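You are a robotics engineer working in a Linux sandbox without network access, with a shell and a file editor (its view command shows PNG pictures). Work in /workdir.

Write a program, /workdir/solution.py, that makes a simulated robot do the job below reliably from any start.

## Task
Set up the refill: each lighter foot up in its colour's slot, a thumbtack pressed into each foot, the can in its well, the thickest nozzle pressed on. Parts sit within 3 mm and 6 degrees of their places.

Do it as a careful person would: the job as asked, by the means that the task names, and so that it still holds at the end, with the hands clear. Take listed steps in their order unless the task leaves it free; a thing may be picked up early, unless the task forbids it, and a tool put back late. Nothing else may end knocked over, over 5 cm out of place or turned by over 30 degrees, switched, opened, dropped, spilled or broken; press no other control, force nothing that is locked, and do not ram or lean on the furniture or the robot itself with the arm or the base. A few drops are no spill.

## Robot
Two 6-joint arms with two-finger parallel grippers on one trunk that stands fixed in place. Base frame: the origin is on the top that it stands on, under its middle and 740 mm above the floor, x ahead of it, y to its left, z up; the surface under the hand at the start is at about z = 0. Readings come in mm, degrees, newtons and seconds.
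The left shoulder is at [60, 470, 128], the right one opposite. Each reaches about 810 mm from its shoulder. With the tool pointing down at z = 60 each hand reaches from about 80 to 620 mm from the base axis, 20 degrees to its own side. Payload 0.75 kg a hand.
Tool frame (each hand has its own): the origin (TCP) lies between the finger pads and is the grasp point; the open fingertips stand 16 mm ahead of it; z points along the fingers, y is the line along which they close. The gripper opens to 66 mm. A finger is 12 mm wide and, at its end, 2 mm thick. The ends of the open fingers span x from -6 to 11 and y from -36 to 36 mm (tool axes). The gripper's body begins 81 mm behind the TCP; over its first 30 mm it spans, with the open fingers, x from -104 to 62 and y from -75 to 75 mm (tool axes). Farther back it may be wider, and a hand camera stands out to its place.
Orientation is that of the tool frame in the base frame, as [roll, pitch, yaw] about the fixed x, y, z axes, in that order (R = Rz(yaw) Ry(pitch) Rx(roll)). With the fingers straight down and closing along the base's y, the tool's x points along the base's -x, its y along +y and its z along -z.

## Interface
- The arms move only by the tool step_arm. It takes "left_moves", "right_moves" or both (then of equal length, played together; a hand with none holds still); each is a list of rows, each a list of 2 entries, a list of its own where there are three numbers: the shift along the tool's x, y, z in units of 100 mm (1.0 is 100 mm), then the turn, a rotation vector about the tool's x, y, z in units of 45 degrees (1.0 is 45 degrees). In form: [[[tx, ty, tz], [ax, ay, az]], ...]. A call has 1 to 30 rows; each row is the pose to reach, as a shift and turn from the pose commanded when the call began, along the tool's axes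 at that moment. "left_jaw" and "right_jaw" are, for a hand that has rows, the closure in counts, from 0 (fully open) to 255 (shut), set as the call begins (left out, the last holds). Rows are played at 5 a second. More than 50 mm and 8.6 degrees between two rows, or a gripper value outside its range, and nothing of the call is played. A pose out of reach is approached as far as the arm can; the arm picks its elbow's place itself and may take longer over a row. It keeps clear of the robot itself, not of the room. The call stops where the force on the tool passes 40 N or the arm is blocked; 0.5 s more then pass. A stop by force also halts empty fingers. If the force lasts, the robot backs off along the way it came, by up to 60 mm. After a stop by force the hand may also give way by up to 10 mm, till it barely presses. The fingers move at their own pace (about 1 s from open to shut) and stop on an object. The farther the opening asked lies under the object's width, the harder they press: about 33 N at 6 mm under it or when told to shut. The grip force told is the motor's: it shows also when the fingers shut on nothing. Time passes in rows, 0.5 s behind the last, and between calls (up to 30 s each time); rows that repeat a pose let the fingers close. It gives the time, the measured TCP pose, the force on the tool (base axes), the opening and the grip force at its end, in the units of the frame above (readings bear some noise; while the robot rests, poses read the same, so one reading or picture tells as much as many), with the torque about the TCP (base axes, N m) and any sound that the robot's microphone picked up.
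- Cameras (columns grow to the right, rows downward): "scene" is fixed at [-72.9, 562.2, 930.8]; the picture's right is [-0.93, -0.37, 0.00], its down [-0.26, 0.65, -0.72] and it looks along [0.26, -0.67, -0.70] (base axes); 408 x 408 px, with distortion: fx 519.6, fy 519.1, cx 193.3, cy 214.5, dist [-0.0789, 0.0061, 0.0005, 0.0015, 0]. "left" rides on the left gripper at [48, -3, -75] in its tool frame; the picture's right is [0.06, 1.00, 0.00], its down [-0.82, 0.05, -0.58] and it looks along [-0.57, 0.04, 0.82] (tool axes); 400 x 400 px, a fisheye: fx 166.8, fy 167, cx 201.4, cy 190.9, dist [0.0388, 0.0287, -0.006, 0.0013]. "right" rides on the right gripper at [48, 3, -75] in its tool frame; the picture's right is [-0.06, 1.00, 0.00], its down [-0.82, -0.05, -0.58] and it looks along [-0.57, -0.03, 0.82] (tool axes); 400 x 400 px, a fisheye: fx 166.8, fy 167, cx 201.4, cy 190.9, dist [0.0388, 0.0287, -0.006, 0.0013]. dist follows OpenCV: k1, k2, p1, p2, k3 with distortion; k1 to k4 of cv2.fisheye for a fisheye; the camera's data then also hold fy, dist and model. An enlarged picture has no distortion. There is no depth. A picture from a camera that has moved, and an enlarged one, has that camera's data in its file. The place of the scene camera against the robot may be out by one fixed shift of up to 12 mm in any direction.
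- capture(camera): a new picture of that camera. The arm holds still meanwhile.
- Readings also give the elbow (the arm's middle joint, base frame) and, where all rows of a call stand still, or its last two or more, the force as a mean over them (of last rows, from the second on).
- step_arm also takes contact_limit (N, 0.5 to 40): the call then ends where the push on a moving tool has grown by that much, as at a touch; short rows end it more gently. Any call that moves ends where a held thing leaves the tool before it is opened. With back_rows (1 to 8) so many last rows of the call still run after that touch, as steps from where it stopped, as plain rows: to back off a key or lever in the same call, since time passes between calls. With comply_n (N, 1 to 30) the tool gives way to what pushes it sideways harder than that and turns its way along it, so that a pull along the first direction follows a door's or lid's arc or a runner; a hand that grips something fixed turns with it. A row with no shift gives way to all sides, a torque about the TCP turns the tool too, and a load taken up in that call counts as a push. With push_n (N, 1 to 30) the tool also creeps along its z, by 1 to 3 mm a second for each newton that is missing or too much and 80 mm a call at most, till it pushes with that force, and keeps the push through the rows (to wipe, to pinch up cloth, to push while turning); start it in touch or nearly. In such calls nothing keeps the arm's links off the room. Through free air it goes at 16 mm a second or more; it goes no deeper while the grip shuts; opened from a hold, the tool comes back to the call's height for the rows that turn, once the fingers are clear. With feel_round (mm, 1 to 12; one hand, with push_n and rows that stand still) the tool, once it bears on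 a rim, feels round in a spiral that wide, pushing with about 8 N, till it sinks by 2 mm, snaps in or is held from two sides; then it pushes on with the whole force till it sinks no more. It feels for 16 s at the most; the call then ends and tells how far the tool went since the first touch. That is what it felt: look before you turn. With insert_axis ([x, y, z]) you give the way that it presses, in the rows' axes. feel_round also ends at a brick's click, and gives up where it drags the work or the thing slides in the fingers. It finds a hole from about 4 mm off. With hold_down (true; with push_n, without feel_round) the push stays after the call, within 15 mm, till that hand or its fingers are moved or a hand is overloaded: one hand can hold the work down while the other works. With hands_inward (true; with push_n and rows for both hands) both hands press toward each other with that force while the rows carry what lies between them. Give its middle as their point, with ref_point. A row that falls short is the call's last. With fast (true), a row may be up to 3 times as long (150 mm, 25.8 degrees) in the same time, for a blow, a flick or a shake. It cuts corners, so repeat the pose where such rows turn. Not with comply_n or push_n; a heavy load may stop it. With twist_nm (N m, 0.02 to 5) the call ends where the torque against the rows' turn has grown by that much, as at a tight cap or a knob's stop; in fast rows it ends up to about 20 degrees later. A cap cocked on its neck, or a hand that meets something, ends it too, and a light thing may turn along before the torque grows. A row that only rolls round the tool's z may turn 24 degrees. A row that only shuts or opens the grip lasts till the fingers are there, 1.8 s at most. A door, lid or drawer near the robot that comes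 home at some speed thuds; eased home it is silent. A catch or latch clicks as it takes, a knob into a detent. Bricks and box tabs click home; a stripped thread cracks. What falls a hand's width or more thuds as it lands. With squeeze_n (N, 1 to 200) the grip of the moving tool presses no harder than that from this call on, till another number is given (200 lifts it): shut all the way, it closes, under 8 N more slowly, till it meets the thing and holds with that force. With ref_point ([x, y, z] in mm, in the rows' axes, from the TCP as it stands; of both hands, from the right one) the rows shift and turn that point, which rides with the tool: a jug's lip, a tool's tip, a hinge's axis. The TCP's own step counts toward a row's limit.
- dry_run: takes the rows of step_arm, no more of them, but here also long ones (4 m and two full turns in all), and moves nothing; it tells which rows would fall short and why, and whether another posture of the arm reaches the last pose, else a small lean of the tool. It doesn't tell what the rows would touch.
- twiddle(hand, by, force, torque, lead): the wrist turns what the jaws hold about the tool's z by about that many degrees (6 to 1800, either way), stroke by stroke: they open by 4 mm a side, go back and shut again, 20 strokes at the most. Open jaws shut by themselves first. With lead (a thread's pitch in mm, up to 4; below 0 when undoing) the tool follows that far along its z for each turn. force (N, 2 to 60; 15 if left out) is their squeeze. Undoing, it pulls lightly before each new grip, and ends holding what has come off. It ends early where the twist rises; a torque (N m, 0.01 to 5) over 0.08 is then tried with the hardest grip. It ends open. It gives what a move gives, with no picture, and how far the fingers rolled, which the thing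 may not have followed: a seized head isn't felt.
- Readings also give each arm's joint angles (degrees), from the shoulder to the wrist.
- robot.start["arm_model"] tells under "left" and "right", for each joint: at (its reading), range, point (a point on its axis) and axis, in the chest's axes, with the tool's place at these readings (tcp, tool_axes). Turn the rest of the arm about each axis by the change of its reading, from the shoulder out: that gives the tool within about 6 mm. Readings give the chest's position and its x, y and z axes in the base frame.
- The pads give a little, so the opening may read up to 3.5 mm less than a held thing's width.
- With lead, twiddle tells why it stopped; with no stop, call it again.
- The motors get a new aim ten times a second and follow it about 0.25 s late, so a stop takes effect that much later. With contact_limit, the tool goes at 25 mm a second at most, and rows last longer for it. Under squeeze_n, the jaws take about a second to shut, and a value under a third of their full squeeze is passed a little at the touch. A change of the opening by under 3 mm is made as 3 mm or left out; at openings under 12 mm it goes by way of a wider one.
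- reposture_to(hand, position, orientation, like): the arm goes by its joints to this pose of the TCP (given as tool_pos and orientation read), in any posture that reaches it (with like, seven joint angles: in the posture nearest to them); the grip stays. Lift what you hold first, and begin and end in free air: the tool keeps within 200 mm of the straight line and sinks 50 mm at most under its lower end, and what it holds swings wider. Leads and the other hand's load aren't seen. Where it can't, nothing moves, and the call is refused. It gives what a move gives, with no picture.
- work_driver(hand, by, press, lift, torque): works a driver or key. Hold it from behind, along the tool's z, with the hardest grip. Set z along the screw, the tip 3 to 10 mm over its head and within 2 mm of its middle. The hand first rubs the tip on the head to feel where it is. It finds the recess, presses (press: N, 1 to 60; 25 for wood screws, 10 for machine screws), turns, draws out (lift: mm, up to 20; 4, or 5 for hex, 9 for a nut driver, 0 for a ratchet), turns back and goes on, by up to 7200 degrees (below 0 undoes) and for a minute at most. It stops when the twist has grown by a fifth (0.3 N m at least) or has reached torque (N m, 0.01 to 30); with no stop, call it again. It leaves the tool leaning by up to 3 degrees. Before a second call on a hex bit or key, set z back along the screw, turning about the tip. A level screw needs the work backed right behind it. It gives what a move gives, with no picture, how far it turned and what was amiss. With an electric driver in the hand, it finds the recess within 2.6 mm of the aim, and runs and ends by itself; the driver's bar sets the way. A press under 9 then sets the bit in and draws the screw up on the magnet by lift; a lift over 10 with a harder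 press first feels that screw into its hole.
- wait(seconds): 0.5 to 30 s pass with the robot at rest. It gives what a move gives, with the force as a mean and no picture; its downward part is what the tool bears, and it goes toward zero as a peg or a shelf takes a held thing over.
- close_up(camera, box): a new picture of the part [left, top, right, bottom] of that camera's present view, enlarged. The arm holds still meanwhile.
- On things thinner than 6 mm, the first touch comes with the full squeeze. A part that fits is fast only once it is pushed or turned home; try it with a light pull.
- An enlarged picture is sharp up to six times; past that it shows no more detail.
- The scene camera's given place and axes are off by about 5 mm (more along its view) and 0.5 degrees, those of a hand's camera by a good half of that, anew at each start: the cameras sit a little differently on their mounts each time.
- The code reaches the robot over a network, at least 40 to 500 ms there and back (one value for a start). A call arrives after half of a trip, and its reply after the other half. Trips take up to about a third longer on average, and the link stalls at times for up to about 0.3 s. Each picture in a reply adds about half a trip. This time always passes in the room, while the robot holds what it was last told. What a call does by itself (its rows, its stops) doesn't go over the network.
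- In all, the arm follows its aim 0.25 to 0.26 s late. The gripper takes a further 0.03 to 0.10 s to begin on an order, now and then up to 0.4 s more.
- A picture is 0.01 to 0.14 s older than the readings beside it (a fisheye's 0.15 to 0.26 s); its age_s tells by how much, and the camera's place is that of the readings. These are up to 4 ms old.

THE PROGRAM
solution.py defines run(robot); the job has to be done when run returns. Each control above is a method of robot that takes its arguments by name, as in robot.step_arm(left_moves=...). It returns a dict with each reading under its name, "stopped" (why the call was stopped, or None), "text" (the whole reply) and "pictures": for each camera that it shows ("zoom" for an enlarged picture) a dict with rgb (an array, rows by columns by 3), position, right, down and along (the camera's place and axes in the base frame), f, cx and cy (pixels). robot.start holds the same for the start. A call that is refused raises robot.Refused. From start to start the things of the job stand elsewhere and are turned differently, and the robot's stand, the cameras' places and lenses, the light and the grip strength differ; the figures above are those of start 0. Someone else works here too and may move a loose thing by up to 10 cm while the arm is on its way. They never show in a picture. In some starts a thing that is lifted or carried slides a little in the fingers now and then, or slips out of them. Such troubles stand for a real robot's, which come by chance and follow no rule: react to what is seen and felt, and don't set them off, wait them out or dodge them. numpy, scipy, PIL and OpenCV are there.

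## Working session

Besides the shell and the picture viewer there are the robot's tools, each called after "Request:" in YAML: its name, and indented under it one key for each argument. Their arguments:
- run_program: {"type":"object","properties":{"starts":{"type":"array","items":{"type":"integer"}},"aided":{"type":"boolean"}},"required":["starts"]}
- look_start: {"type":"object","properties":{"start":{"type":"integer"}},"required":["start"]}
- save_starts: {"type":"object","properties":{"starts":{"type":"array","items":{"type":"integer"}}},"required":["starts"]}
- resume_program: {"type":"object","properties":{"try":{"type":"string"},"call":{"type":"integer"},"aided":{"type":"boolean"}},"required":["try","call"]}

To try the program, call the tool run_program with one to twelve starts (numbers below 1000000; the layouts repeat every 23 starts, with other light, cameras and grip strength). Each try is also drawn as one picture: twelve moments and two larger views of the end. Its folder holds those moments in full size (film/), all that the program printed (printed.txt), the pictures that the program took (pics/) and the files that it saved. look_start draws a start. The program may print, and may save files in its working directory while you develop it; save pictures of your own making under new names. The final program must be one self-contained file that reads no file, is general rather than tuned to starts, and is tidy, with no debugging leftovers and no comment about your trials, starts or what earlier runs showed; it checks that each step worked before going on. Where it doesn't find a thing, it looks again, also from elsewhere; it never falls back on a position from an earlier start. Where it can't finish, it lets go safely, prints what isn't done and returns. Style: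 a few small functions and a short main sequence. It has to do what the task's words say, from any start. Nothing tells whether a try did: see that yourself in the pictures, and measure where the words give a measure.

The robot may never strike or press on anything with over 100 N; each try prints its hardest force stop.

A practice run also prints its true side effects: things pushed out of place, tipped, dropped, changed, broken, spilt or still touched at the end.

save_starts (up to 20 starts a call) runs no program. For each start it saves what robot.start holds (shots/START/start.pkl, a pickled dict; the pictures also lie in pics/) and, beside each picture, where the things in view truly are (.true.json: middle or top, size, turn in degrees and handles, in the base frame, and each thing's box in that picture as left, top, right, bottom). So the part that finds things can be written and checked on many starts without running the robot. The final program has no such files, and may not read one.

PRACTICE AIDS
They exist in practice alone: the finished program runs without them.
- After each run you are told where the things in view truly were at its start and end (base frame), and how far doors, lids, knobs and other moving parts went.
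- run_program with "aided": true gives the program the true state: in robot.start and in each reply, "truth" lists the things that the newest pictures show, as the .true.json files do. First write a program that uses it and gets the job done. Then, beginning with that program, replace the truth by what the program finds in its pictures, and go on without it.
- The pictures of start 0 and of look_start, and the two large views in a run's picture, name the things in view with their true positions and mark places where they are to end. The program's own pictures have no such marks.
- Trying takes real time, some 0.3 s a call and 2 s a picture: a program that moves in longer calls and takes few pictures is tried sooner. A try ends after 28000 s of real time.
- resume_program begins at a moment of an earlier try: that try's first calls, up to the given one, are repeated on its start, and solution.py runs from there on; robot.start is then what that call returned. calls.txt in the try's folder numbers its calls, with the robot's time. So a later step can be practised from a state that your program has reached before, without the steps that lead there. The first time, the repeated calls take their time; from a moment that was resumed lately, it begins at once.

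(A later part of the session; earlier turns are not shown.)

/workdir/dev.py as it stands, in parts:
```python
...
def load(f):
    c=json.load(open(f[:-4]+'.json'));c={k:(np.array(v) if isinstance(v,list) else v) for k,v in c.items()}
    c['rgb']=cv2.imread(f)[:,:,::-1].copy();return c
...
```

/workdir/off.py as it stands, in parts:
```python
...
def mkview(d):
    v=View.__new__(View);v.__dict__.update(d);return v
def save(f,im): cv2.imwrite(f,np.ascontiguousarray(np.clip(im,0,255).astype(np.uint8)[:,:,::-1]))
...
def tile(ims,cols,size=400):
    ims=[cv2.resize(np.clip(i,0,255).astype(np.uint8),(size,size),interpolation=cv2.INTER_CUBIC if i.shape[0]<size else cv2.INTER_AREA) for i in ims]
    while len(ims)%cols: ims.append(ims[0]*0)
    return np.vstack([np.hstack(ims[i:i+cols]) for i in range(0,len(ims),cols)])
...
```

```bash
cd /workdir && cat src/c_hand.py src/d_rack.py
```

```text
# ---------------------------------------------------------------- arms

JOINTS = [0, 1, 3, 4, 5, 6]
CAMERA_PLACE = {"left": (47.5, -2.9, -75.1), "right": (47.55, 2.85, -75.2)}
# What the readings don't tell: joint zeros, sag under gravity, the camera's seat.
FAULT_SPREAD = np.array([0.5, 1, 1, 3, 3, 3] + [1e-3, 1, 1, 1, 1, 1e-3] + [2.5] * 3 + [0.3] * 3)
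PLAY = np.array([0.75, 1.8, 1.05, 1.5, 1.5, 1.8])  # enough to take up each joint's friction
SIGHT = np.array([-0.2, 0, 0.98])  # clear of the fingers and near the middle of the lens


def camera_pose(picture):
    result = pose(picture["position"])
    result[:3, :3] = Rotation.from_matrix(np.c_[picture["right"], picture["down"], picture["along"]]).as_matrix()
    return result


class Hand:
    """One arm with its gripper and camera. Its poses are true ones: readings put right by self.faults."""

    def __init__(self, robot, side):
        self.robot, self.side, self.reply = robot, side, robot.start
        model = robot.start["arm_model"][side]
        self.zero, self.limits, axes, points = (np.array(model[k])[JOINTS] for k in ("at", "range", "axis", "point"))
        self.axes = axes / length(axes)[:, None]
        self.home = self.read_pose()
        self.points = points + self.home[:3, 3] - model["tcp"]
        self.base = np.eye(4)
        self.log = []
        self.fisheye = robot.start["pictures"][side]
        self.mount = inverse(self.home) @ camera_pose(self.fisheye)
        self.picture_shift = self.home[:3, :3] @ (self.mount[:3, 3] - CAMERA_PLACE[side])
        self.mount[:3, 3] = CAMERA_PLACE[side]
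        self.faults = np.zeros(len(FAULT_SPREAD))

    def read(self, name):
        return np.array(self.reply[f"{self.side}_{name}"])

    def read_pose(self):
        return pose(self.read("tool_pos"), Rotation.from_euler("xyz", self.read("orientation"), True).as_rotvec(True))

    def joints(self):
        return self.read("joint angles")[JOINTS]

    def chain(self, joints):
        """The tool's pose, and its shift and turn for a degree of each joint."""
        frame, axes, points = np.eye(4), [], []
        for axis, point, angle in zip(self.axes, self.points, joints - self.zero):
            axes.append(frame[:3, :3] @ axis)
            points.append(carry(frame, point))
            frame = frame @ pose(point, axis * angle) @ pose(-point)
        tool = frame @ self.home
        return tool, np.c_[np.radians(np.cross(axes, tool[:3, 3] - points)), axes].T

    def correction(self, joints, faults=None):
        """Takes a pose as it is read to the true one, both in the robot's base frame."""
        faults = self.faults if faults is None else faults
        tool, rates = self.chain(joints)
        weight = -(rates[2] + np.cross(rates[3:].T, -100 * np.radians(tool[:3, 2]))[:, 2]) / np.radians(300)
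        return self.chain(joints + faults[:6] + faults[6:12] * weight)[0] @ inverse(tool)

    def seat(self, faults=None):
        """The camera's true pose in the tool frame."""
        faults = self.faults if faults is None else faults
        return moved(self.mount, faults[12:15], faults[15:])

    def where(self):
        return self.base @ self.correction(self.joints()) @ self.read_pose()

    def solve(self, goal):
        """Joint angles, wrist bent downward, that bring the tool to the goal; None if out of reach."""
        goal = inverse(self.base) @ goal
        wrist = carry(goal, [0, 0, -200]) - self.points[1]
        joints = np.array([bearing(wrist) * self.axes[0, 2], 0, 90, 0, 80, 0])
        for _ in range(40):
            tool, rates = self.chain(joints)
            miss = gap(tool, goal)
            if length(miss) < 0.05:
                break
            step = np.linalg.solve(rates.T @ rates + 1e-3 * np.eye(6), rates.T @ miss)
            joints += step * min(1, 25 / np.abs(step).max())
        else:
            return None
        if joints[4] < 0:
            joints[3:] = joints[3] + 180, -joints[4], joints[5] + 180
        joints = (joints + 180) % 360 - 180
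        inside = (joints > self.limits[:, 0] + 7) & (joints < self.limits[:, 1] - 7)
        return joints if inside.all() and joints[4] > 20 and joints[2] > 25 else None

    def play(self, steps, jaw=None, **options):
        """Plays shifts and turns (base axes), each counted from where the hand is now."""
        axes = self.where()[:3, :3]
        options[f"{self.side}_moves"] = [[(s[:3] @ axes / 100).tolist(), (s[3:] @ axes / 45).tolist()] for s in steps]
        if jaw is not None:
            options[f"{self.side}_jaw"] = int(jaw)
        self.reply = self.robot.step_arm(**options)
        return self.reply["stopped"]

    def follow(self, path):
        for first in range(0, len(path), 28):
            here = self.where() if first == 0 else path[first - 1]
            if self.play([gap(here, p) for p in path[first:first + 28]]):
                raise Trouble(f"the {self.side} arm was stopped: {self.reply['stopped']}")

    def move(self, goal, pace=1.0):
        """Goes straight to the goal."""
        here = self.where()
        way = gap(here, goal)
        self.follow([moved(here, s * way[:3], s * way[3:]) for s in eased(way, pace)])

    def swing(self, goal, floor):
        """Goes to the goal by its joints, with the tool no lower than the floor."""
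        start, end = self.joints(), self.solve(goal)
        if end is None:
            raise Trouble(f"the {self.side} arm can't reach {goal[:3, 3].round()}")
        coarse = [self.base @ self.chain(q)[0] for q in np.linspace(start, end, 9)]
        way = sum(np.abs(gap(a, b)) for a, b in zip(coarse, coarse[1:]))
        ends = gap(coarse[0], self.where()), gap(coarse[-1], goal)
        path = []
        for share in eased(way, 1.0):
            rest = (1 - share) * ends[0] + share * ends[1]
            path.append(moved(self.base @ self.chain(start + share * (end - start))[0], rest[:3], rest[3:]))
            path[-1][2, 3] = max(path[-1][2, 3], floor)
        self.follow(path)

    def close_in(self, goal, tolerance, tip=(0, 0, 0), tries=5):
        """Comes down to the goal again and again, every joint moving one way so that its friction is the same
        each time, till the tip (tool frame) is within the tolerance of its place."""
        rates = self.chain(self.joints())[1]
        back = -rates @ (np.copysign(PLAY, np.linalg.solve(rates, np.r_[-UP, 0, 0, 0]))) + np.r_[4 * UP, 0, 0, 0]
        for _ in range(tries):
            way = gap(self.where(), goal)
            self.play([way + back * share for share in (0.5, 1, 1, *np.linspace(0.9, 0, 10))])
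            miss = carry(goal, tip) - carry(self.where(), tip)
            self.log.append(miss.round(1))
            if length(miss * [1, 1, 0.5]) < tolerance:
                break

    def wait(self, seconds):
        self.reply = self.robot.wait(seconds=seconds)

    def jaws(self, opening, **options):
        self.play([np.zeros(6)] * 3, jaw=np.clip(255 * (1 - opening / 66), 0, 255), **options)
        return float(self.read("width"))

    def facing(self, point, distance, heading=0, lean=0, roll=0):
        """The tool pose whose camera has the point at that distance."""
        return tool_pose(point, heading, lean, roll) @ pose(-distance * SIGHT - self.mount[:3, 3])

    def look(self, point, radius):
        """An enlarged picture of what lies within the radius of the point."""
        eye, lens = carry(inverse(self.where() @ self.seat()), point), self.fisheye
        angle = np.arctan2(length(eye[:2]), eye[2])
        reach = lens["f"] * angle * np.polyval(np.r_[lens["dist"][::-1], 1], angle ** 2)
        offset = min(reach, 140) * eye[:2] / length(eye[:2])
        widest = (np.sqrt(2 * 180 ** 2 - np.ptp(np.abs(offset)) ** 2) - np.abs(offset).sum()) / 2
        half = np.clip(lens["f"] * np.arctan2(radius, length(eye)), 25, widest)
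        middle = offset + [lens["cx"], lens["cy"]]
        picture = self.robot.close_up(camera=self.side, box=np.r_[middle - half, middle + half].tolist())["pictures"]["zoom"]
        read = moved(camera_pose(picture), -self.picture_shift) @ inverse(self.mount)
        view = View(picture, self.base @ self.correction(self.joints()) @ read @ self.seat())
        view.joints, view.read = self.joints(), read
        return view


def eased(way, pace):
    """Shares of a way, row by row, that start and end gently."""
    rows = int(2 + max(length(way[:3]) / 24, length(way[3:]) / 4.5) / pace)
    return (1 - np.cos(np.pi * np.arange(1, rows + 1) / rows)) / 2


# ---------------------------------------------------------------- the rack, and calibration on it
# From here on the origin lies on the table under the rack's middle, x away from the robot, y to the left.

RACK_TOP = 36
PATCH_X, SLOT_X, SLOT_YS, WELL = -22, 6, (90, 40, -10), (0, -75)
COLOURS = ("red", "yellow", "purple")
PATCH_EDGES = np.concatenate([polygon_edges(rectangle(PATCH_X, y, RACK_TOP + 0.5, 18, 28), 3) for y in SLOT_YS])
RACK_EDGES = np.concatenate([PATCH_EDGES, polygon_edges(rectangle(-0.1, 0, RACK_TOP, 71.7, 229.5), 5),
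                             polygon_edges(rectangle(-110.1, 0, 14, 29.8, 249.6), 8)])


def table_grey(view):
    pixels = view.rgb.reshape(-1, 3).astype(float)
    dull = (np.ptp(pixels, axis=1) < 0.35 * pixels.max(1)) & (pixels.max(1) > 60)
    return np.median(pixels[dull], 0)


def patch_rows(view):
    """Poses of the rack that would explain three coloured patches in a row."""
    grey = table_grey(view)
    spots = [[o.mean(0) for o in blobs(view, coloured(view, c, grey), RACK_TOP, 280, 750)] for c in COLOURS]
    for row in itertools.product(*spots):
        left, middle, right = sorted(row, key=lambda spot: -spot[1])
        if abs(length(left - right) - 100) < 14 and length(left + right - 2 * middle) < 10:
            yield pose(middle, (bearing(left - right) - 90) * UP) @ pose((-PATCH_X, -SLOT_YS[1], -RACK_TOP))


def sight_rack(view, guesses):
    """The rack's pose as this view has it, with a weight for its six values; None if it isn't seen well."""
    best, best_share = None, 0.6
    for rack in guesses:
        for edges, tilt, reaches in ((PATCH_EDGES, 0.7, (8, 6, 4)), (RACK_EDGES, 4, (8, 6, 4, 3, 2))):
            values, doubt, share = fit_edges(view, lambda v: carry(rack @ pose(v[:3], v[3:]), edges),
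                                             np.array([20, 20, 20, tilt, tilt, 4]), reaches)
            rack = rack @ pose(values[:3], values[3:])
        if share > best_share:
            doubt += np.diag([0.25, 0.25, 0.25, 0.05, 0.05, 0.05]) ** 2
            best, best_share = (rack, inverse(np.linalg.cholesky(doubt))), share
    view.share = best_share
    return best


def calibrate(hand, sightings):
    """Finds the arm's faults and its base's pose that agree best with its sightings of the rack."""
    spread = np.r_[FAULT_SPREAD, 50, 50, 0.5, 1]

    def base(v):
        return pose(v[-4:-1], v[-1] * UP)

    def misses(v):
        faults = v[:-4]
        return [weight @ gap(np.eye(4), base(v) @ hand.correction(view.joints, faults) @ view.read @ hand.seat(faults) @ seen)
                for view, seen, weight in sightings]
    usual = np.r_[0 * hand.faults, hand.base[:2, 3], 0, 0]
    now = np.r_[hand.faults, hand.base[:3, 3], bearing(hand.base[:, 0])]
    values = least_squares(lambda v: np.r_[np.ravel(misses(v)), (v - usual) / spread], now,
                           x_scale=spread, loss="soft_l1", f_scale=2, ftol=1e-4).x
    hand.faults, hand.base = values[:-4], base(values)
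    hand.misses = np.array(misses(values))


# Heading, lean, roll and distance of the looks at the rack.
RACK_LOOKS = {
    "right": [(0, -10, 0, 290), (0, 0, 60, 290), (0, 0, 100, 280), (45, 20, 130, 290), (60, 40, 60, 300),
              (60, 20, 0, 270), (90, 25, -40, 280), (45, 20, -120, 280), (0, 0, -50, 280), (-30, 25, -30, 280),
              (-60, 20, 30, 280), (0, 15, 0, 260), (0, 38, 0, 300)],
    "left": [(-80, 35, 0, 310), (-80, 40, 60, 320), (-50, 35, 0, 310), (-40, 45, 40, 350), (-80, 35, -60, 310),
             (-90, 45, 0, 340), (-80, 50, -130, 330), (-110, 45, 0, 360)]}
TRAVEL_Z = 190


def learn_arm(hand):
    """Looks at the rack from many sides and calibrates the arm on it."""
    middle, sightings = np.array([-30, 0, 30]), []
    for heading, lean, roll, distance in RACK_LOOKS[hand.side]:
        goal = hand.facing(middle, distance, heading, lean, roll)
        if hand.solve(goal) is None:
            continue
        hand.swing(goal, TRAVEL_Z)
        hand.wait(1)
        view = hand.look(middle, 130)
        found = sight_rack(view, [np.eye(4), *patch_rows(view)])
        if found:
            sightings.append((view, inverse(view.camera) @ found[0], found[1]))
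            calibrate(hand, sightings)
    hand.sightings = sightings
```

```bash
cd /workdir && cat src/e_shape.py ex/util.py ex/e3.py ex/e4.py off.py
```

```text
# ---------------------------------------------------------------- shapes, and fitting them to pictures
# A shape is a list of convex pieces. A part's z points up once it is in its place.

def turned(*pieces, flat=1.0):
    """A solid of revolution from pieces of (height, radius), flattened along x."""
    angles = np.linspace(0, 2 * np.pi, 32, endpoint=False)
    return [np.concatenate([np.c_[flat * r * np.cos(angles), r * np.sin(angles), np.full(32, z)] for z, r in piece])
            for piece in pieces]


def block(low, high):
    return np.array(list(itertools.product(*zip(low, high))), float)


LIGHTER = turned([(0, 12.0), (-1, 12.4), (-70, 12.4)], flat=0.555)
TACK = turned([(0, 4.45), (0.8, 4.45), (2.3, 3.6), (3.7, 2.3)], [(3.7, 2.3), (9.8, 2)],
              [(9.8, 2), (10.4, 3), (11.4, 3.65), (12.1, 3.65), (12.9, 3.2), (13.1, 1.5)])
NOZZLE = turned([(0, 3.7), (0.6, 3.8), (3.2, 3.65), (4.6, 2.65)], [(4.6, 2.65), (10.8, 2.55), (13, 1.7)])
CAN = turned([(2, 19.3), (113, 19.3)])
CAN_TOP = turned([(113, 19.7), (117, 19.7), (127, 13.4)])
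RACK = [block((-36, -115, 0), (36, 115, RACK_TOP)), block((-125, -125, 0), (-95, 125, 14))]


def fingers(opening):
    """The two fingers in the tool frame."""
    finger = np.array([(x, y, z) for z, xs, ys in ((16.7, (-1.2, 8.9), (0, 1.4)), (-25, (-21, 20), (3.8, 23)),
                                                   (-50, (-28, 28), (6, 28))) for x in xs for y in ys])
    return [(finger + opening / 2 * Y) * [1, side, 1] for side in (1, -1)]


def painted(view, pieces, grow=0):
    image = np.zeros(view.rgb.shape[:2], np.uint8)
    for piece in pieces:
        hull = cv2.convexHull((view.pixels(piece).clip(-3e4, 3e4) * 16).astype(np.int32))
        cv2.fillConvexPoly(image, hull, 1, shift=4)
    return cv2.dilate(image, np.ones((2 * grow + 1,) * 2)) > 0


def rim_points(view, shape, frame, hidden):
    """Points of the shape that lie on its outline in this view."""
    points = []
    for piece in shape:
        hull = cv2.convexHull(view.pixels(carry(frame, piece)).astype(np.float32), returnPoints=False)[:, 0]
        pairs = polygon_edges(piece[hull], np.ptp(piece, axis=0).max() / 30)
        points.append(pairs[:, 0])
    points = np.concatenate(points)
    points = points[view.holds(carry(frame, points), 4)]
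    inner = cv2.erode(painted(view, [carry(frame, piece) for piece in shape]).astype(np.uint8), np.ones((5, 5))) > 0
    column, row = view.pixels(carry(frame, points)).round().astype(int).T
    return points[~(inner | hidden)[row, column]]


def fit_shape(views, masks, shape, frame, spread, covers=()):
    """Moves the shape onto the masks, by about the spread at most and heedless of what the covers hide.
    Gives its pose and how well it then agrees with them (0 to 1)."""
    fields = [cv2.distanceTransform((~m).astype(np.uint8), cv2.DIST_L2, 5) - cv2.distanceTransform(m.astype(np.uint8), cv2.DIST_L2, 5)
              for m in masks]
    hidden = [painted(view, covers, 3) for view in views]
    values, spread = np.zeros(6), np.maximum(spread, 1e-3)

    def placed(v):
        return moved(frame, v[:3], v[3:])
    for slack in (12, 6, 3, 1.5, 1):
        rims = [rim_points(view, shape, placed(values), h) for view, h in zip(views, hidden)]

        def misses(v):
            return np.concatenate([map_coordinates(field, view.pixels(carry(placed(v), rim)).T[::-1], order=1, mode="nearest")
                                   for view, field, rim in zip(views, fields, rims)] + [2 * v / spread])
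        values = least_squares(misses, values, x_scale=spread, loss="cauchy", f_scale=slack, max_nfev=12).x
    shared = joint = 0
    for view, mask, h in zip(views, masks, hidden):
        pieces = [carry(placed(values), piece) for piece in shape]
        inside, near = painted(view, pieces), painted(view, pieces, 12)
        shared += np.sum(inside & mask & ~h)
        joint += np.sum((inside | mask & near) & ~h)
    return placed(values), shared / max(joint, 1)


def filled(mask):
    """The mask without specks and without the holes that highlights leave."""
    mask = cv2.morphologyEx(mask.astype(np.uint8), cv2.MORPH_OPEN, np.ones((3, 3)))
    return binary_fill_holes(mask)


def mask_of(view, colour, grey):
    if colour != "black":
        return filled(coloured(view, colour, grey))
    value = cv2.GaussianBlur((view.rgb / grey).max(2), (0, 0), 0.8)
    return filled(value < 0.45 * np.median(value))


def lying(place, heading, dip=0):
    """A part on its side, with its lower end toward the heading and raised by dip."""
    return pose(place, heading * UP) @ pose(turn=-(90 + dip) * Y) @ pose(turn=180 * UP)
import pickle,time,sys
np.set_printoptions(precision=2,suppress=True,linewidth=200)
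def save(name,im): cv2.imwrite(name+'.png',np.ascontiguousarray(im[:,:,::-1]))
def dump(name,obj): pickle.dump(obj,open(name+'.pkl','wb'))
def vd(v): return dict(v.__dict__)
def show(h,tag=''):
    T=h.where();print(tag,'t',h.reply['time_s'],'p',T[:3,3],'z',T[:3,2],'F',h.read('contact_force'),'w',h.read('width'),h.read('gripper_force'),'q',h.joints(),h.reply['stopped'] or '')
import os
def dsetup(robot,sides=('right',)):
    key='_'.join(str(x) for x in robot.start['pictures']['right']['position']);H={}
    base=pose((-330,170,0))
    for side in sides:
        h=Hand(robot,side);f=f'/workdir/cache/{side}_{key}.pkl'
        if os.path.exists(f): h.faults,h.base=pickle.load(open(f,'rb'))
        else:
            h.base=base;learn_arm(h);pickle.dump((h.faults,h.base),open(f,'wb'));print('cal',side,len(h.sightings),h.faults)
            if side=='left': h.swing(h.base@h.home,190)
        base=h.base;H[side]=h
    return [H[s] for s in sides]
def go(h,g,z=190):
    a=h.where()
    if a[2,3]<z-5: h.move(moved(a,(z-a[2,3])*UP))
    h.swing(moved(g,max(0,z-g[2,3])*UP),z)
    if g[2,3]<z: h.move(g)
def hop(h,g):
    h.swing(g,min(g[2,3],h.where()[2,3]))
O=np.array([355,-165,0])
def truth(robot,name,cam='scene'):
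    r=robot.capture(camera=cam)
    return [(np.array(t['centre'])-O,t['yaw'],t['tilt']) for t in r.get('truth',[]) if name in t['name'] and 'centre' in t]
SHOTS=[]
def note(tag,v,shape=None,frame=None,covers=()):
    im=np.clip(v.rgb*1.25,0,255).astype(np.uint8).copy()
    if shape is not None:
        h=painted(v,covers,3)
        cv2.drawContours(im,cv2.findContours(h.astype(np.uint8),0,1)[0],-1,(0,120,255),1)
        for p in v.pixels(carry(frame,rim_points(v,shape,frame,h))): cv2.circle(im,tuple((p*16).astype(int)),12,(255,0,255),-1,16,4)
    if v.camera[2,1]>0: im=im[::-1,::-1].copy()
    cv2.putText(im,tag,(4,18),0,.6,(255,255,0),2);SHOTS.append(im)
def sheet(cols=5,size=320,name='sheet'):
    ims=[cv2.resize(i,(size,size),interpolation=cv2.INTER_AREA) for i in SHOTS]
    if not ims: return
    while len(ims)%cols: ims.append(ims[0]*0)
    save(name,np.vstack([np.hstack(ims[i:i+cols]) for i in range(0,len(ims),cols)]))
def ang(F): return np.degrees(np.arcsin(F[:2,2]))
PAD=np.array([3.8,0,12])
def grasp_at(point,heading,lean,roll,pad=PAD):
    return tool_pose(point,heading,lean,roll)@pose(-pad)
def hf(h): return [carry(h.where(),f) for f in fingers(float(h.read('width')))]
def low_grasp(point,heading,lean,roll):
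    "pad over the point with the lowest corner on the table"
    g=tool_pose(point,heading,lean,roll);R=g[:3,:3]
    c=min(([-1.2,0,16.7],[8.9,0,16.7]),key=lambda c:(R@c)[2]);h=point[2]
    hd=np.array([np.cos(np.radians(heading)),np.sin(np.radians(heading)),0])
    # middle of the pad's chord at the part's height
    P=np.array([[-1.2,0,16.7],[8.9,0,16.7],[20,0,-25],[-21,0,-25]])@R.T;P-=(R@c)
    xs=[(a+(b-a)*(h-a[2])/(b[2]-a[2]))@hd for a,b in zip(P,np.roll(P,-1,0)) if (a[2]-h)*(b[2]-h)<0]
    g[:3,3]=point*[1,1,0]-R@c-hd*np.mean(xs)
    return g
def xpick(h,shape,col,guesses,grip_z,opening,lean=40,dist=150,rad=18,squeeze=None):
    F=guesses[0];mid=carry(F,grip_z*UP);hd=bearing(-F[:3,2])
    h.jaws(66);go(h,h.facing(mid,dist,hd,lean,180));h.wait(1)
    v=h.look(carry(F,np.mean(np.vstack(shape),0)),rad);grey=table_grey(v);m=mask_of(v,col,grey)
    F,sc=max((fit_shape([v],[m],shape,g,np.array([10,10,0,0,0,30]),hf(h)) for g in guesses),key=lambda r:r[1]);note('pre %.2f'%sc,v,shape,F,hf(h))
    g=low_grasp(carry(F,grip_z*UP),bearing(-F[:3,2]),lean,180)
    h.jaws(opening);h.move(moved(g,15*UP));h.log=[];h.close_in(moved(g,4*UP),.8)
    h.move(moved(g,-.5*UP),.3);print('down',h.log,gap(g,h.where()));show(h)
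    v=h.look(carry(F,grip_z*UP),rad*1.2);note('down',v)
    h.jaws(0,**({'squeeze_n':squeeze} if squeeze else {}));show(h,'shut');held=inverse(h.where())@moved(F,gap(g,h.where())[:3]@g[:3,1]*g[:3,1])
    h.move(moved(h.where(),30*UP));show(h,'up')
    return held,grey
def watch(l,point,dist=200):
    for d in (dist,dist+30,dist+60):
        g=l.facing(point,d,-90,53,0)
        if l.solve(g) is not None: break
    if length(l.where()[:3,3]-g[:3,3])>150: go(l,g)
    else: l.move(g)
    l.wait(1)
def both(h,l,shape,col,F,rad,grey,spread,tag,at=None,covers=()):
    at=carry(F,np.mean(np.vstack(shape),0)) if at is None else at
    V=[x.look(at,rad) for x in(h,l)];C=hf(h)+list(covers)
    F2,sc=fit_shape(V,[mask_of(v,col,table_grey(v) if grey is None else grey) for v in V],shape,F,np.array(spread),C)
    for v in V: note('%s %.2f'%(tag,sc),v,shape,F2,C)
    print(tag,'moved',gap(F,F2),'score',round(sc,2),'at',F2[:3,3],ang(F2));return F2
def run(robot):
    try: main(robot)
    finally: sheet()
def main(robot):
    h,l=dsetup(robot,('right','left'))
    held,grey=xpick(h,LIGHTER,'purple',[lying(np.array([305,-427,6.9])-O,110)@pose(40*UP)],-16,42,dist=190,rad=50)
    seat=pose((6,-10,83));tip=carry(held,-81*UP)
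    go(h,moved(seat,55*UP)@inverse(held));watch(l,np.array([6,-10,80]),230);h.wait(.5)
    F=both(h,l,LIGHTER,'purple',h.where()@held,55,grey,[4,2,4,3,8,5],'held');held=inverse(h.where())@F;tip=carry(held,-81*UP)
    h.log=[];h.close_in(moved(seat,37*UP)@inverse(held),.7,tip);print(h.log)
    for z in (28,18,8,2,0):
        h.move(moved(seat,z*UP)@inverse(held),.4);show(h,z);print(carry(h.where(),tip))
    h.jaws(45);show(h);h.move(h.where()@pose(-45*UP));h.wait(1)
    F=both(h,l,LIGHTER,'purple',seat,40,grey,[4,2,4,3,3,5],'seated',np.array([6,-10,60]),RACK);print(truth(robot,'lighter'))
    seat=pose(F[:3,3])
    held,grey=xpick(h,TACK,'green',[lying(np.array([154,-120,4.45])-O,83,4)@pose(-2*UP)],7.5,22)
    go(h,moved(seat,25*UP)@inverse(held));h.wait(1)
    F=both(h,l,TACK,'green',h.where()@held,22,grey,[3,2,3,5,15,0],'held');held=inverse(h.where())@F;tip=carry(held,-9.7*UP)
    h.log=[];h.close_in(moved(seat,11.5*UP)@inverse(held),.5,tip);print(h.log)
    F=both(h,l,TACK,'green',h.where()@held,16,grey,[3,2,3,5,15,0],'over',seat[:3,3]+8*UP)
    dump('state',(seat,held))
    for z in (8,5,2,0,-2):
        h.move(moved(seat,z*UP)@inverse(held),.3);show(h,z);print(carry(h.where(),tip))
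        if z in(5,-2): both(h,l,TACK,'green',h.where()@held,16,grey,[3,2,3,5,15,0],'z%d'%z,seat[:3,3]+8*UP)
    h.jaws(30);h.move(h.where()@pose(-30*UP));h.wait(1)
    both(h,l,TACK,'green',seat,16,grey,[3,3,5,10,10,0],'end');print(truth(robot,'tack'))
def run(robot):
    try: main(robot)
    finally: sheet()
def main(robot):
    h,l=dsetup(robot,('right','left'))
    tr={t['name']:np.array(t['centre'])-O for t in robot.start['truth'] if 'centre' in t}
    c=tr['small gas can']*[1,1,0];nz=tr['thick adapter nozzle']
    go(h,h.facing(c+100*UP,190,0,25));h.wait(1);v=h.look(c+70*UP,70);grey=table_grey(v)
    F,sc=fit_shape([v],[mask_of(v,'blue',grey)],CAN,pose(c),np.array([10,10,0,0,0,0]),hf(h)+RACK+[carry(pose(c),p) for p in CAN_TOP]);note('can %.2f'%sc,v,CAN,F);print(F[:3,3],c)
    g=grasp_at(carry(F,103*UP),0,0,0);go(h,moved(g,60*UP));h.move(moved(g,20*UP));h.close_in(g,1,tries=3);h.jaws(0);show(h,'can')
    held=inverse(h.where())@moved(F,gap(g,h.where())[:3]@g[:3,1]*g[:3,1]);h.move(moved(g,70*UP));show(h)
    seat=pose((0,-75,6));h.move(moved(seat,45*UP+20*UP)@inverse(held));h.move(moved(seat,45*UP)@inverse(held));watch(l,np.array([0,-75,110]),260)
    F=both(h,l,CAN,'blue',h.where()@held,65,grey,[3,2,3,3,5,0],'held',covers=[carry(h.where()@held,p) for p in CAN_TOP]);held=inverse(h.where())@F;tip=held[:3,3]
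    h.log=[];h.close_in(moved(seat,33*UP)@inverse(held),.7,tip);print(h.log)
    for z in (24,12,3,0):
        h.move(moved(seat,z*UP)@inverse(held),.4);print(z,carry(h.where(),tip),h.read('contact_force'))
    h.jaws(66);h.move(moved(h.where(),70*UP));print(truth(robot,'can'))
    if nz[2]>5:
        F=pose(nz*[1,1,0]);hd,ro=90,0;G=[F]
    else: hd,ro=-35,180;G=[lying(nz,hd,11)@pose(-6*UP)]
    go(h,h.facing(nz,160,hd,40,ro));h.wait(1);v=h.look(nz,18)
    F,sc=fit_shape([v],[mask_of(v,'black',grey)],NOZZLE,G[0],np.array([10,10,0,0,0,30*(ro>0)]),hf(h));note('pre %.2f'%sc,v,NOZZLE,F)
    g=low_grasp(carry(F,8.5*UP),bearing(-F[:3,2]),40,180) if ro else grasp_at(carry(F,9*UP),hd,42,0,np.array([3.8,0,14]))
    h.jaws(20);h.move(moved(g,20*UP));h.log=[];h.close_in(moved(g,3*UP*(ro>0)),.8)
    if ro: h.move(moved(g,-.5*UP),.3)
    print('down',h.log,gap(g,h.where()));note('down',h.look(nz,18))
    h.jaws(0);show(h,'shut');held=inverse(h.where())@moved(F,gap(g,h.where())[:3]@g[:3,1]*g[:3,1]);h.move(moved(h.where(),30*UP));show(h,'up')
    top=pose((0,-75,146));R=pose(turn=-bearing((top@inverse(held))[:3,2])*UP);top=top@R
    go(h,moved(top,15*UP)@inverse(held));watch(l,top[:3,3],220)
    C=both(h,l,CAN,'blue',seat,30,grey,[3,3,1,1,1,0],'can',np.array([0,-75,115]),covers=[carry(seat,p) for p in CAN_TOP])
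    top=pose(carry(C,140*UP))@R
    F=both(h,l,NOZZLE,'black',h.where()@held,22,grey,[2,1,3,3,10,0],'held',top[:3,3]+8*UP);held=inverse(h.where())@F;tip=held[:3,3]
    h.log=[];h.close_in(moved(top,2*UP)@inverse(held),.5,tip,8);print(h.log)
    both(h,l,NOZZLE,'black',h.where()@held,16,grey,[2,1,3,3,10,0],'over',top[:3,3])
    for z in (-1,-3,-6,-9,-10):
        h.move(moved(top,z*UP)@inverse(held),.3);print(z,carry(h.where(),tip)-top[:3,3],h.read('contact_force'),h.read('width'))
        if z in(-3,): both(h,l,NOZZLE,'black',h.where()@held,16,grey,[2,1,3,3,10,0],'z%d'%z,top[:3,3])
    h.jaws(30);h.move(h.where()@pose(-30*UP));h.wait(1)
    both(h,l,NOZZLE,'black',moved(top,-7*UP),16,grey,[3,3,5,10,10,0],'end');print(truth(robot,'thick'))
import pickle,numpy as np,cv2,sys,glob
from core import *
np.set_printoptions(precision=2,suppress=True,linewidth=200)
def mkview(d):
    v=View.__new__(View);v.__dict__.update(d);return v
def save(f,im): cv2.imwrite(f,np.ascontiguousarray(np.clip(im,0,255).astype(np.uint8)[:,:,::-1]))
def ortho(v,x0,x1,y0,y1,z,s):
    xs=x1-(np.arange(int((x1-x0)*s))+.5)/s;ys=y1-(np.arange(int((y1-y0)*s))+.5)/s
    Xx,Yy=np.meshgrid(xs,ys,indexing='ij');P=np.stack([Xx,Yy,np.full(Xx.shape,z)],-1)
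    uv=v.pixels(P).astype(np.float32)
    return cv2.remap(v.rgb,uv[...,0],uv[...,1],cv2.INTER_CUBIC),v.holds(P)
def grid(im,x1,y1,s,step=10):
    im=np.clip(im,0,255).astype(np.uint8).copy();o=im.copy()
    for i in range(0,im.shape[0],int(step*s)): cv2.line(o,(0,i),(im.shape[1],i),(0,255,255),1);cv2.putText(im,str(int(x1-i/s)),(0,i),0,.35,(255,255,255),1)
    for j in range(0,im.shape[1],int(step*s)): cv2.line(o,(j,0),(j,im.shape[0]),(0,255,255),1);cv2.putText(im,str(int(y1-j/s)),(j,10+10*(j//int(step*s)%2)),0,.35,(255,255,255),1)
    return cv2.addWeighted(im,.8,o,.2,0)
def tile(ims,cols,size=400):
    ims=[cv2.resize(np.clip(i,0,255).astype(np.uint8),(size,size),interpolation=cv2.INTER_CUBIC if i.shape[0]<size else cv2.INTER_AREA) for i in ims]
    while len(ims)%cols: ims.append(ims[0]*0)
    return np.vstack([np.hstack(ims[i:i+cols]) for i in range(0,len(ims),cols)])
def drawn(v,shape,frame,covers=(),gain=1.3):
    im=np.clip(v.rgb*gain,0,255).astype(np.uint8).copy()
    h=painted(v,covers,3)
    cv2.drawContours(im,cv2.findContours(h.astype(np.uint8),0,1)[0],-1,(0,120,255),1)
    for p in v.pixels(carry(frame,rim_points(v,shape,frame,h))): cv2.circle(im,tuple((p*16).astype(int)),12,(255,0,255),-1,16,4)
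    return im
```

```bash
cd /workdir && ls shots/0 shots/0/pics runs | head -80; cat mont.py; cat shots/0/pics/*scene*.true.json | head -c 3500
```

```text
runs:
002_start1
003_start0
004_start0
005_start15
006_start15
007_start15
007_start8
008_start8
009_start8
010_start15
010_start3
010_start8
011_start0
011_start13
011_start9
012_start0
012_start13
012_start2
012_start9
013_start11
013_start2
014_start2
015_start11
015_start2

shots/0:
pics
start.pkl

shots/0/pics:
000_left.json
000_left.png
000_left.true.json
000_right.json
000_right.png
000_right.true.json
000_scene.json
000_scene.png
000_scene.true.json
import sys,cv2,glob,numpy as np,os
# mont.py out cols size files...
out,cols,size=sys.argv[1],int(sys.argv[2]),int(sys.argv[3])
ims=[]
for f in sys.argv[4:]:
    im=cv2.imread(f);h,w=im.shape[:2];k=size/max(h,w)
    im=cv2.resize(im,(int(w*k),int(h*k)),interpolation=cv2.INTER_CUBIC if k>1 else cv2.INTER_AREA)
    c=np.zeros((size,size,3),np.uint8);c[:im.shape[0],:im.shape[1]]=im
    cv2.putText(c,os.path.basename(f)[:-4],(3,14),0,0.5,(0,255,255),1);ims.append(c)
while len(ims)%cols: ims.append(ims[0]*0)
cv2.imwrite(out,np.vstack([np.hstack(ims[i:i+cols]) for i in range(0,len(ims),cols)]))
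{"time_s": 0.0, "things": [{"name": "empty lighter", "centre": [218.0, -355.0, 7.0], "size": [25.0, 14.0, 81.0], "yaw": 16.0, "tilt": 90, "foot_top_z": [-1.0, 15.0], "box": [217, 196, 228, 221]}, {"name": "empty lighter", "centre": [330.0, -376.0, 7.0], "size": [25.0, 14.0, 81.0], "yaw": -4.0, "tilt": 90, "foot_top_z": [-1.0, 15.0], "box": [174, 180, 195, 204]}, {"name": "empty lighter", "centre": [400.0, -356.0, 7.0], "size": [25.0, 14.0, 81.0], "yaw": 30.0, "tilt": 90, "foot_top_z": [-1.0, 15.0], "box": [151, 178, 163, 202]}, {"name": "small gas can", "centre": [280.0, -154.0, 70.0], "size": [39.0, 39.0, 140.0], "yaw": 87.0, "tilt": 0, "foot_top_z": [0.0, 140.0], "box": [157, 215, 177, 265]}, {"name": "thumbtack", "centre": [166.0, -63.0, 4.0], "size": [9.0, 9.0, 22.0], "yaw": -92.0, "tilt": 94, "foot_top_z": [-2.0, 11.0]}, {"name": "thumbtack", "centre": [171.0, 10.0, 4.0], "size": [9.0, 9.0, 22.0], "yaw": -29.0, "tilt": 94, "foot_top_z": [-2.0, 11.0], "box": [180, 326, 190, 331]}, {"name": "burner tube", "centre": [335.0, 295.0, 104.0], "size": [32.0, 32.0, 80.0], "yaw": -90.0, "tilt": 0, "foot_top_z": [64.0, 144.0], "box": [14, 379, 43, 414]}, {"name": "wind shield", "centre": [335.0, 295.0, 109.0], "size": [55.0, 55.0, 102.0], "yaw": -90.0, "tilt": 0, "foot_top_z": [58.0, 160.0], "box": [4, 367, 52, 425]}, {"name": "scrap tray", "centre": [265.0, 455.0, 9.0], "size": [85.0, 85.0, 18.0], "yaw": -90.0, "tilt": 0, "foot_top_z": [0.0, 18.0]}, {"name": "bench burner", "centre": [335.0, 295.0, 38.0], "size": [104.0, 104.0, 76.0], "yaw": -90.0, "tilt": 0, "foot_top_z": [0.0, 76.0], "box": [12, 388, 71, 431]}, {"name": "burner leaflet", "centre": [614.0, 325.0, 133.0], "size": [420.0, 193.0, 265.0], "yaw": -90.0, "tilt": 0, "foot_top_z": [0.0, 265.0], "box": [-24, 273, 16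, 367]}, {"name": "refill leaflet", "centre": [552.0, -159.0, 133.0], "size": [420.0, 193.0, 265.0], "yaw": -90.0, "tilt": 0, "foot_top_z": [0.0, 265.0], "box": [-24, 87, 140, 302]}, {"name": "sooty jet", "centre": [295.0, 165.0, 21.0], "size": [12.0, 14.0, 30.0], "yaw": -90.0, "tilt": 0, "foot_top_z": [6.0, 36.0], "box": [91, 362, 98, 371]}, {"name": "new jet", "centre": [255.0, 165.0, 21.0], "size": [12.0, 14.0, 30.0], "yaw": -90.0, "tilt": 0, "foot_top_z": [6.0, 36.0], "box": [109, 369, 117, 378]}]}
```

View /workdir/start0/pics/000_scene.png

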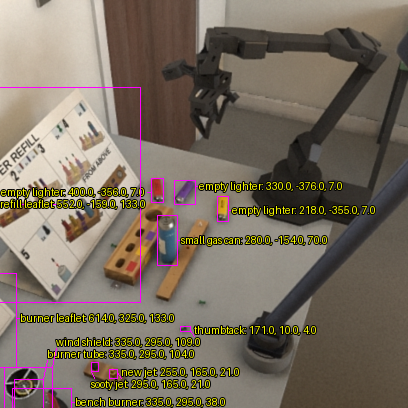

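```bash
cd /workdir && cat plot.py; ls tmp pics runs/002_start1 runs/003_start0 runs/003_start0/pics | head -100
```

```text
import numpy as np,cv2
def plot(series,w=640,h=480,title=''):
    im=np.full((h,w,3),255,np.uint8);A=np.vstack(series);lo,hi=A.min(0),A.max(0);d=(hi-lo)*.05+1e-9;lo=lo-d;hi=hi+d
    f=lambda p:(int(50+(p[0]-lo[0])/(hi[0]-lo[0])*(w-60)),int(h-25-(p[1]-lo[1])/(hi[1]-lo[1])*(h-45)))
    for k in range(2):
        st=10**np.floor(np.log10((hi-lo)[k]/2));st*=2 if (hi-lo)[k]/st>12 else 1
        for v in np.arange(np.ceil(lo[k]/st)*st,hi[k],st):
            a,b=(f([v,lo[1]]),f([v,hi[1]])) if k==0 else (f([lo[0],v]),f([hi[0],v]))
            cv2.line(im,a,b,(225,225,225));cv2.putText(im,'%.3g'%round(v,6),(a[0]-12,h-8) if k==0 else (2,a[1]),0,.35,(0,0,0))
    for s,col in zip(series,[(255,0,0),(0,0,255),(0,150,0),(0,150,255),(200,0,200),(0,0,0)]*3):
        p=np.array([f(q) for q in s]);cv2.polylines(im,[p],False,col,1,cv2.LINE_AA)
        for q in p: cv2.circle(im,tuple(map(int,q)),2,col,-1)
    cv2.putText(im,title,(60,14),0,.5,(0,0,0));return im
pics:

runs/002_start1:
pics

runs/003_start0:
calls.txt
film
film.png
pics
printed.txt
solution.py

runs/003_start0/pics:
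000_left.json
000_left.png
000_right.json
000_right.png
000_scene.json
000_scene.png
001_zoom.json
001_zoom.png
002_zoom.json
002_zoom.png
003_zoom.json
003_zoom.png
004_zoom.json
004_zoom.png
005_zoom.json
005_zoom.png
006_right.json
006_right.png

tmp:
a.png
cal0.pkl
m_right.png
m_scene.png
```

```bash
cd /workdir && python mont.py tmp/a.png 3 520 runs/003_start0/pics/00[1-5]_zoom.png runs/003_start0/pics/006_right.png
```

```text
(no output)
```

View /workdir/tmp/a.png

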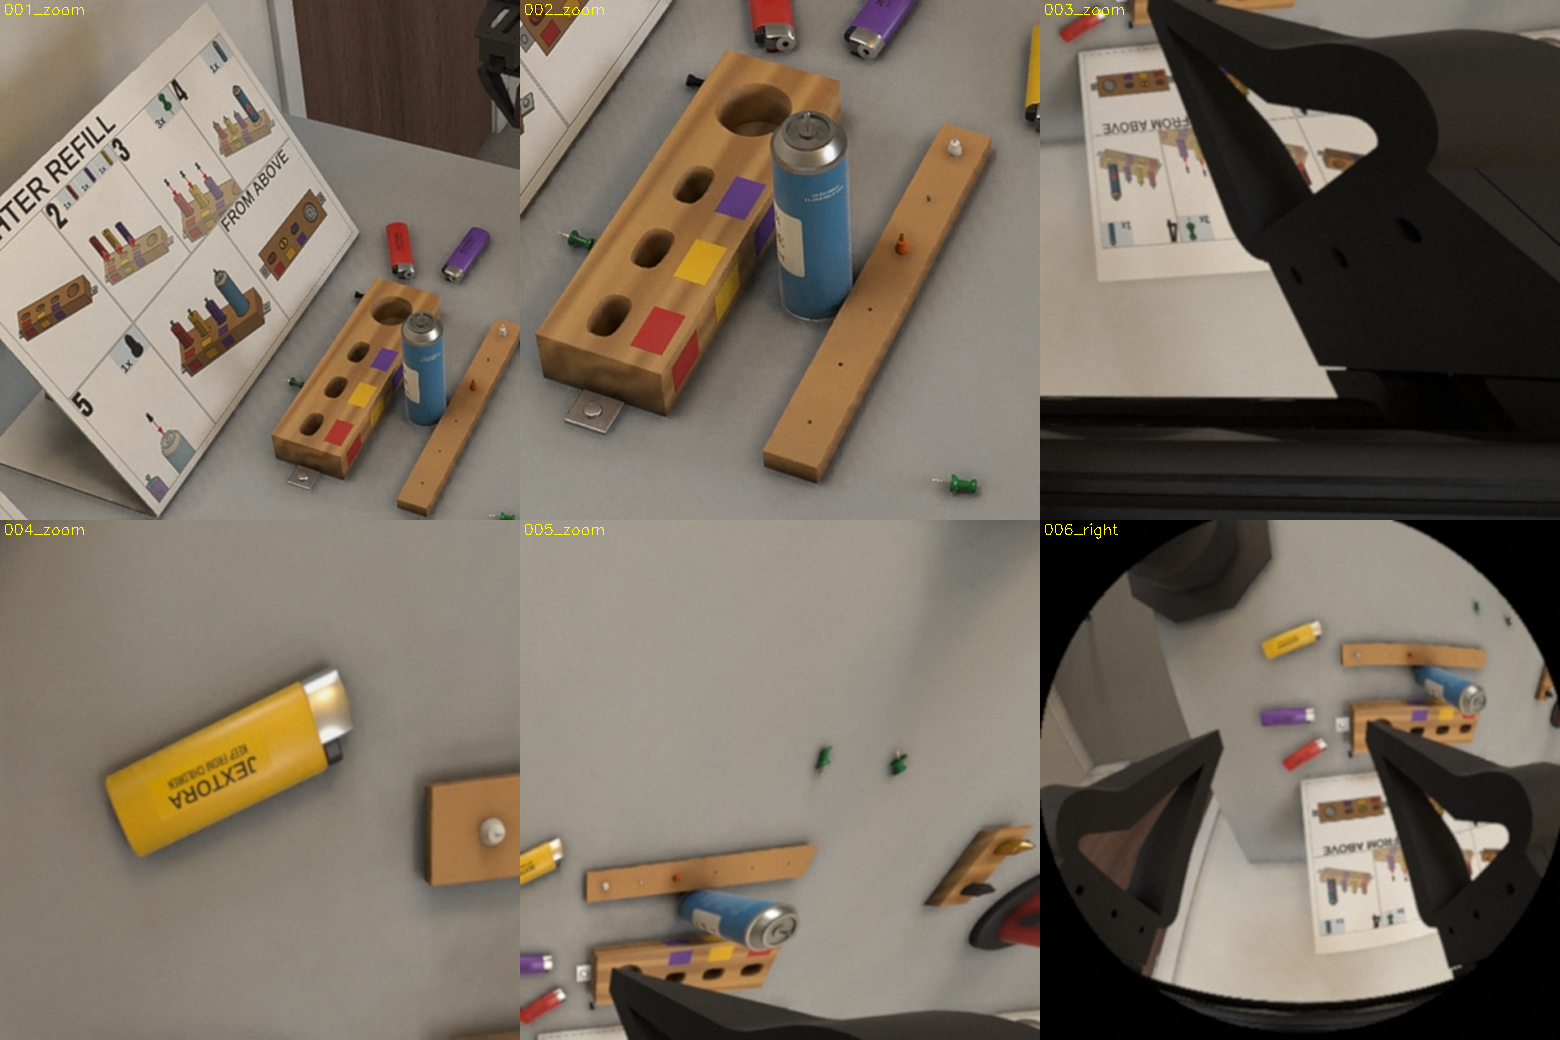

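```bash
cd /workdir && rm -f tmp/a.png && cat > an1.py <<'E'
from off import *
ims=[]
for s in (2,11):
    L=pickle.load(open(f'runs/013_start{s}/log.pkl','rb'))
    for i,(n,p,d) in enumerate(L):
        if i in(10,11,12):
            v=mkview(d);print(s,i,n,p,v.camera[:3,3],v.lens[0,0]);ims.append(v.rgb*1.3)
save('tmp/a.png',tile(ims,3,480))
E
python an1.py; cat runs/015_start11/printed.txt | head -40
```

```text
2 10 can [ 80 -56 135] [ 90.41 -74.67 295.82] 961.1
2 11 can [ 80 -56 135] [-25.69 -46.54 242.47] 955.0
2 12 can [ 80 -56 135] [-58.57 -96.63 183.19] 967.4
cal left 8 [ 0.1   0.32  0.16 -1.4  -2.32  1.03  0.   -0.01 -0.6   0.3   0.37  0.    0.63  0.4  -0.18 -0.16 -0.09 -0.02]
[ 67.7  -84.12   0.  ] [ 67. -85.   0.]
can t 78.2 p [ 71.74 -83.24 114.16] z [-0.  0. -1.] F [-0.6 -1.   5.4] w 37.8 32.9 q [30.8 15.9 90.7  1.6 72.9 29.8] 
 t 79.6 p [ 71.06 -83.77 169.39] z [-0.03 -0.01 -1.  ] F [ 0.6  0.  -5.3] w 37.8 33.3 q [30.7 14.8 81.5  1.6 85.1 30. ] 
held moved [-0.45  0.45  3.23 -1.6  -0.1   0.  ] score 0.6 at [  1.9  -72.62  62.8 ] [-1.47  0.98]
[array([ 1.1, -0.6,  1.7]), array([-0. ,  0.9, -1.1]), array([ 0.8, -1.1,  2.2]), array([-1. ,  0.8, -1.4]), array([-0.9,  0.4,  0.5])]
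24 [  0.06 -73.65  29.06] [1.4 0.7 1.9]
12 [ -0.94 -74.14  18.48] [0.1 0.9 2. ]
3 [ -0.82 -73.48   9.17] [0.6 0.8 3.1]
0 [ -0.24 -73.46   9.06] [ 2.4  1.2 12.3]
[(array([  0., -75.,  76.]), 87.0, 0)]
down [array([-0.9, -2.5, -3.1]), array([0.4, 0. , 0.6])] [ 0.33 -1.54  0.6  -0.2  -0.35  0.22]
shut t 140.9 p [-177.55 -112.05   14.17] z [ 0.54 -0.35 -0.76] F [-2.1 -2.1  7.9] w 6.4 32.9 q [ 88.3   7.5 139.1 -37.2  62.4 -32.9] 
up t 142.1 p [-175.85 -115.57   37.19] z [ 0.54 -0.36 -0.76] F [ 0.2  0.5 -4.6] w 6.4 32.7 q [ 87.8   3.  138.5 -35.5  66.9 -37.1] 
can moved [ 0.01 -1.45  0.18 -0.09  0.23  0.  ] score 0.85 at [  0.01 -76.45   6.18] [0.23 0.09]
held moved [ -1.03  -0.21  -0.24   2.15 -12.22  -0.  ] score 0.9 at [ -1.39 -73.79 161.72] [-12.04  -2.18]
Traceback (most recent call last):
  File "solution.py", line 585, in run
    try: main(robot)
         ~~~~^^^^^^^
  File "solution.py", line 616, in main
    h.log=[];h.close_in(moved(top,2*UP)@inverse(held),.5,tip,8);print(h.log)
             ~~~~~~~~~~^^^^^^^^^^^^^^^^^^^^^^^^^^^^^^^^^^^^^^^^
  File "solution.py", line 279, in close_in
    self.play([way + back * share for share in (0.5, 1, 1, *np.linspace(0.9, 0, 10))])
    ~~~~~~~~~^^^^^^^^^^^^^^^^^^^^^^^^^^^^^^^^^^^^^^^^^^^^^^^^^^^^^^^^^^^^^^^^^^^^^^^^^
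  File "solution.py", line 242, in play
    self.reply = self.robot.step_arm(**options)
                 ~~~~~~~~~~~~~~~~~~~^^^^^^^^^^^
Refused: row 1 steps farther than a row can; nothing moved
```

View /workdir/tmp/a.png

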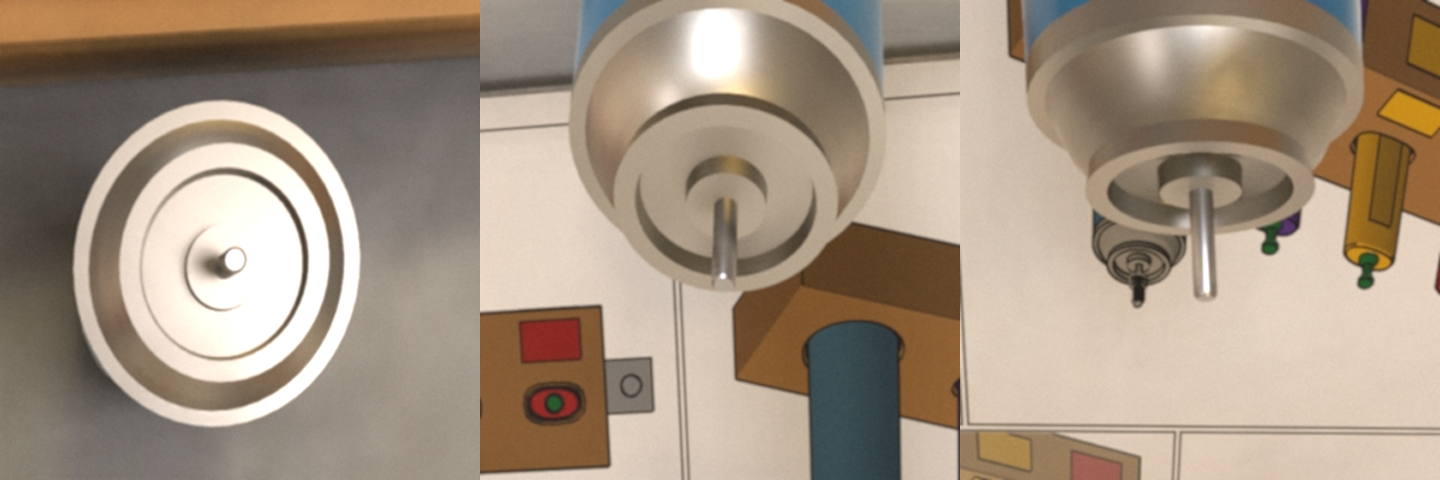

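```bash
cd /workdir && rm -f tmp/a.png && cat > an1.py <<'E'
from off import *
L=pickle.load(open(f'runs/013_start2/log.pkl','rb'))
for i,(n,p,d) in enumerate(L):
    v=mkview(d);print(i,n,v.rgb.shape,v.lens[:2].ravel(),v.camera[:3,2])
E
python an1.py; ls runs/013_start2/pics | head -5; cat runs/013_start2/pics/011_zoom.json
```

```text
0 tack (400, 400, 3) [1095.2    0.   204.2    0.  1095.2  735.9] [ 0.18  0.38 -0.91]
1 tack (400, 400, 3) [1156.8    0.   213.     0.  1156.8  663.4] [ 0.91 -0.05 -0.42]
2 tack (400, 400, 3) [1147.8    0.   262.5    0.  1147.8  660.6] [-0.42  0.81 -0.41]
3 nozzle (400, 400, 3) [1069.7    0.   189.1    0.  1069.7  761.1] [ 0.02  0.43 -0.9 ]
4 nozzle (400, 400, 3) [1147.8    0.   290.9    0.  1147.8  655.9] [ 0.04  0.95 -0.31]
5 nozzle (400, 400, 3) [1130.4    0.   179.4    0.  1130.4  694.5] [ 0.04  0.99 -0.13]
6 lighter (400, 400, 3) [468.9   0.  190.2   0.  468.9 459.8] [ 0.41  0.12 -0.91]
7 foot (400, 400, 3) [1093.2    0.   185.5    0.  1093.2  734.6] [-0.31  0.94 -0.16]
8 head (400, 400, 3) [1091.2    0.   224.3    0.  1091.2  736.2] [ 0.42  0.13 -0.9 ]
9 head (400, 400, 3) [1111.5    0.   235.2    0.  1111.5  711.9] [ 0.93  0.27 -0.26]
10 can (400, 400, 3) [961.1   0.  109.9   0.  961.1 747. ] [ 0.42  0.01 -0.91]
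11 can (400, 400, 3) [955.    0.  227.3   0.  955.  668.6] [ 0.94 -0.04 -0.34]
12 can (400, 400, 3) [967.4   0.  253.    0.  967.4 659.8] [0.95 0.31 0.11]
000_left.json
000_left.png
000_right.json
000_right.png
000_scene.json
{"position": [336.4, -115.6, 308.9], "right": [0.9528, -0.301, -0.0377], "down": [-0.2306, -0.7995, 0.5547], "along": [-0.197, -0.5199, -0.8312], "f": 344.0, "cx": 189.7, "cy": 393.6, "age_s": 0.223}
```

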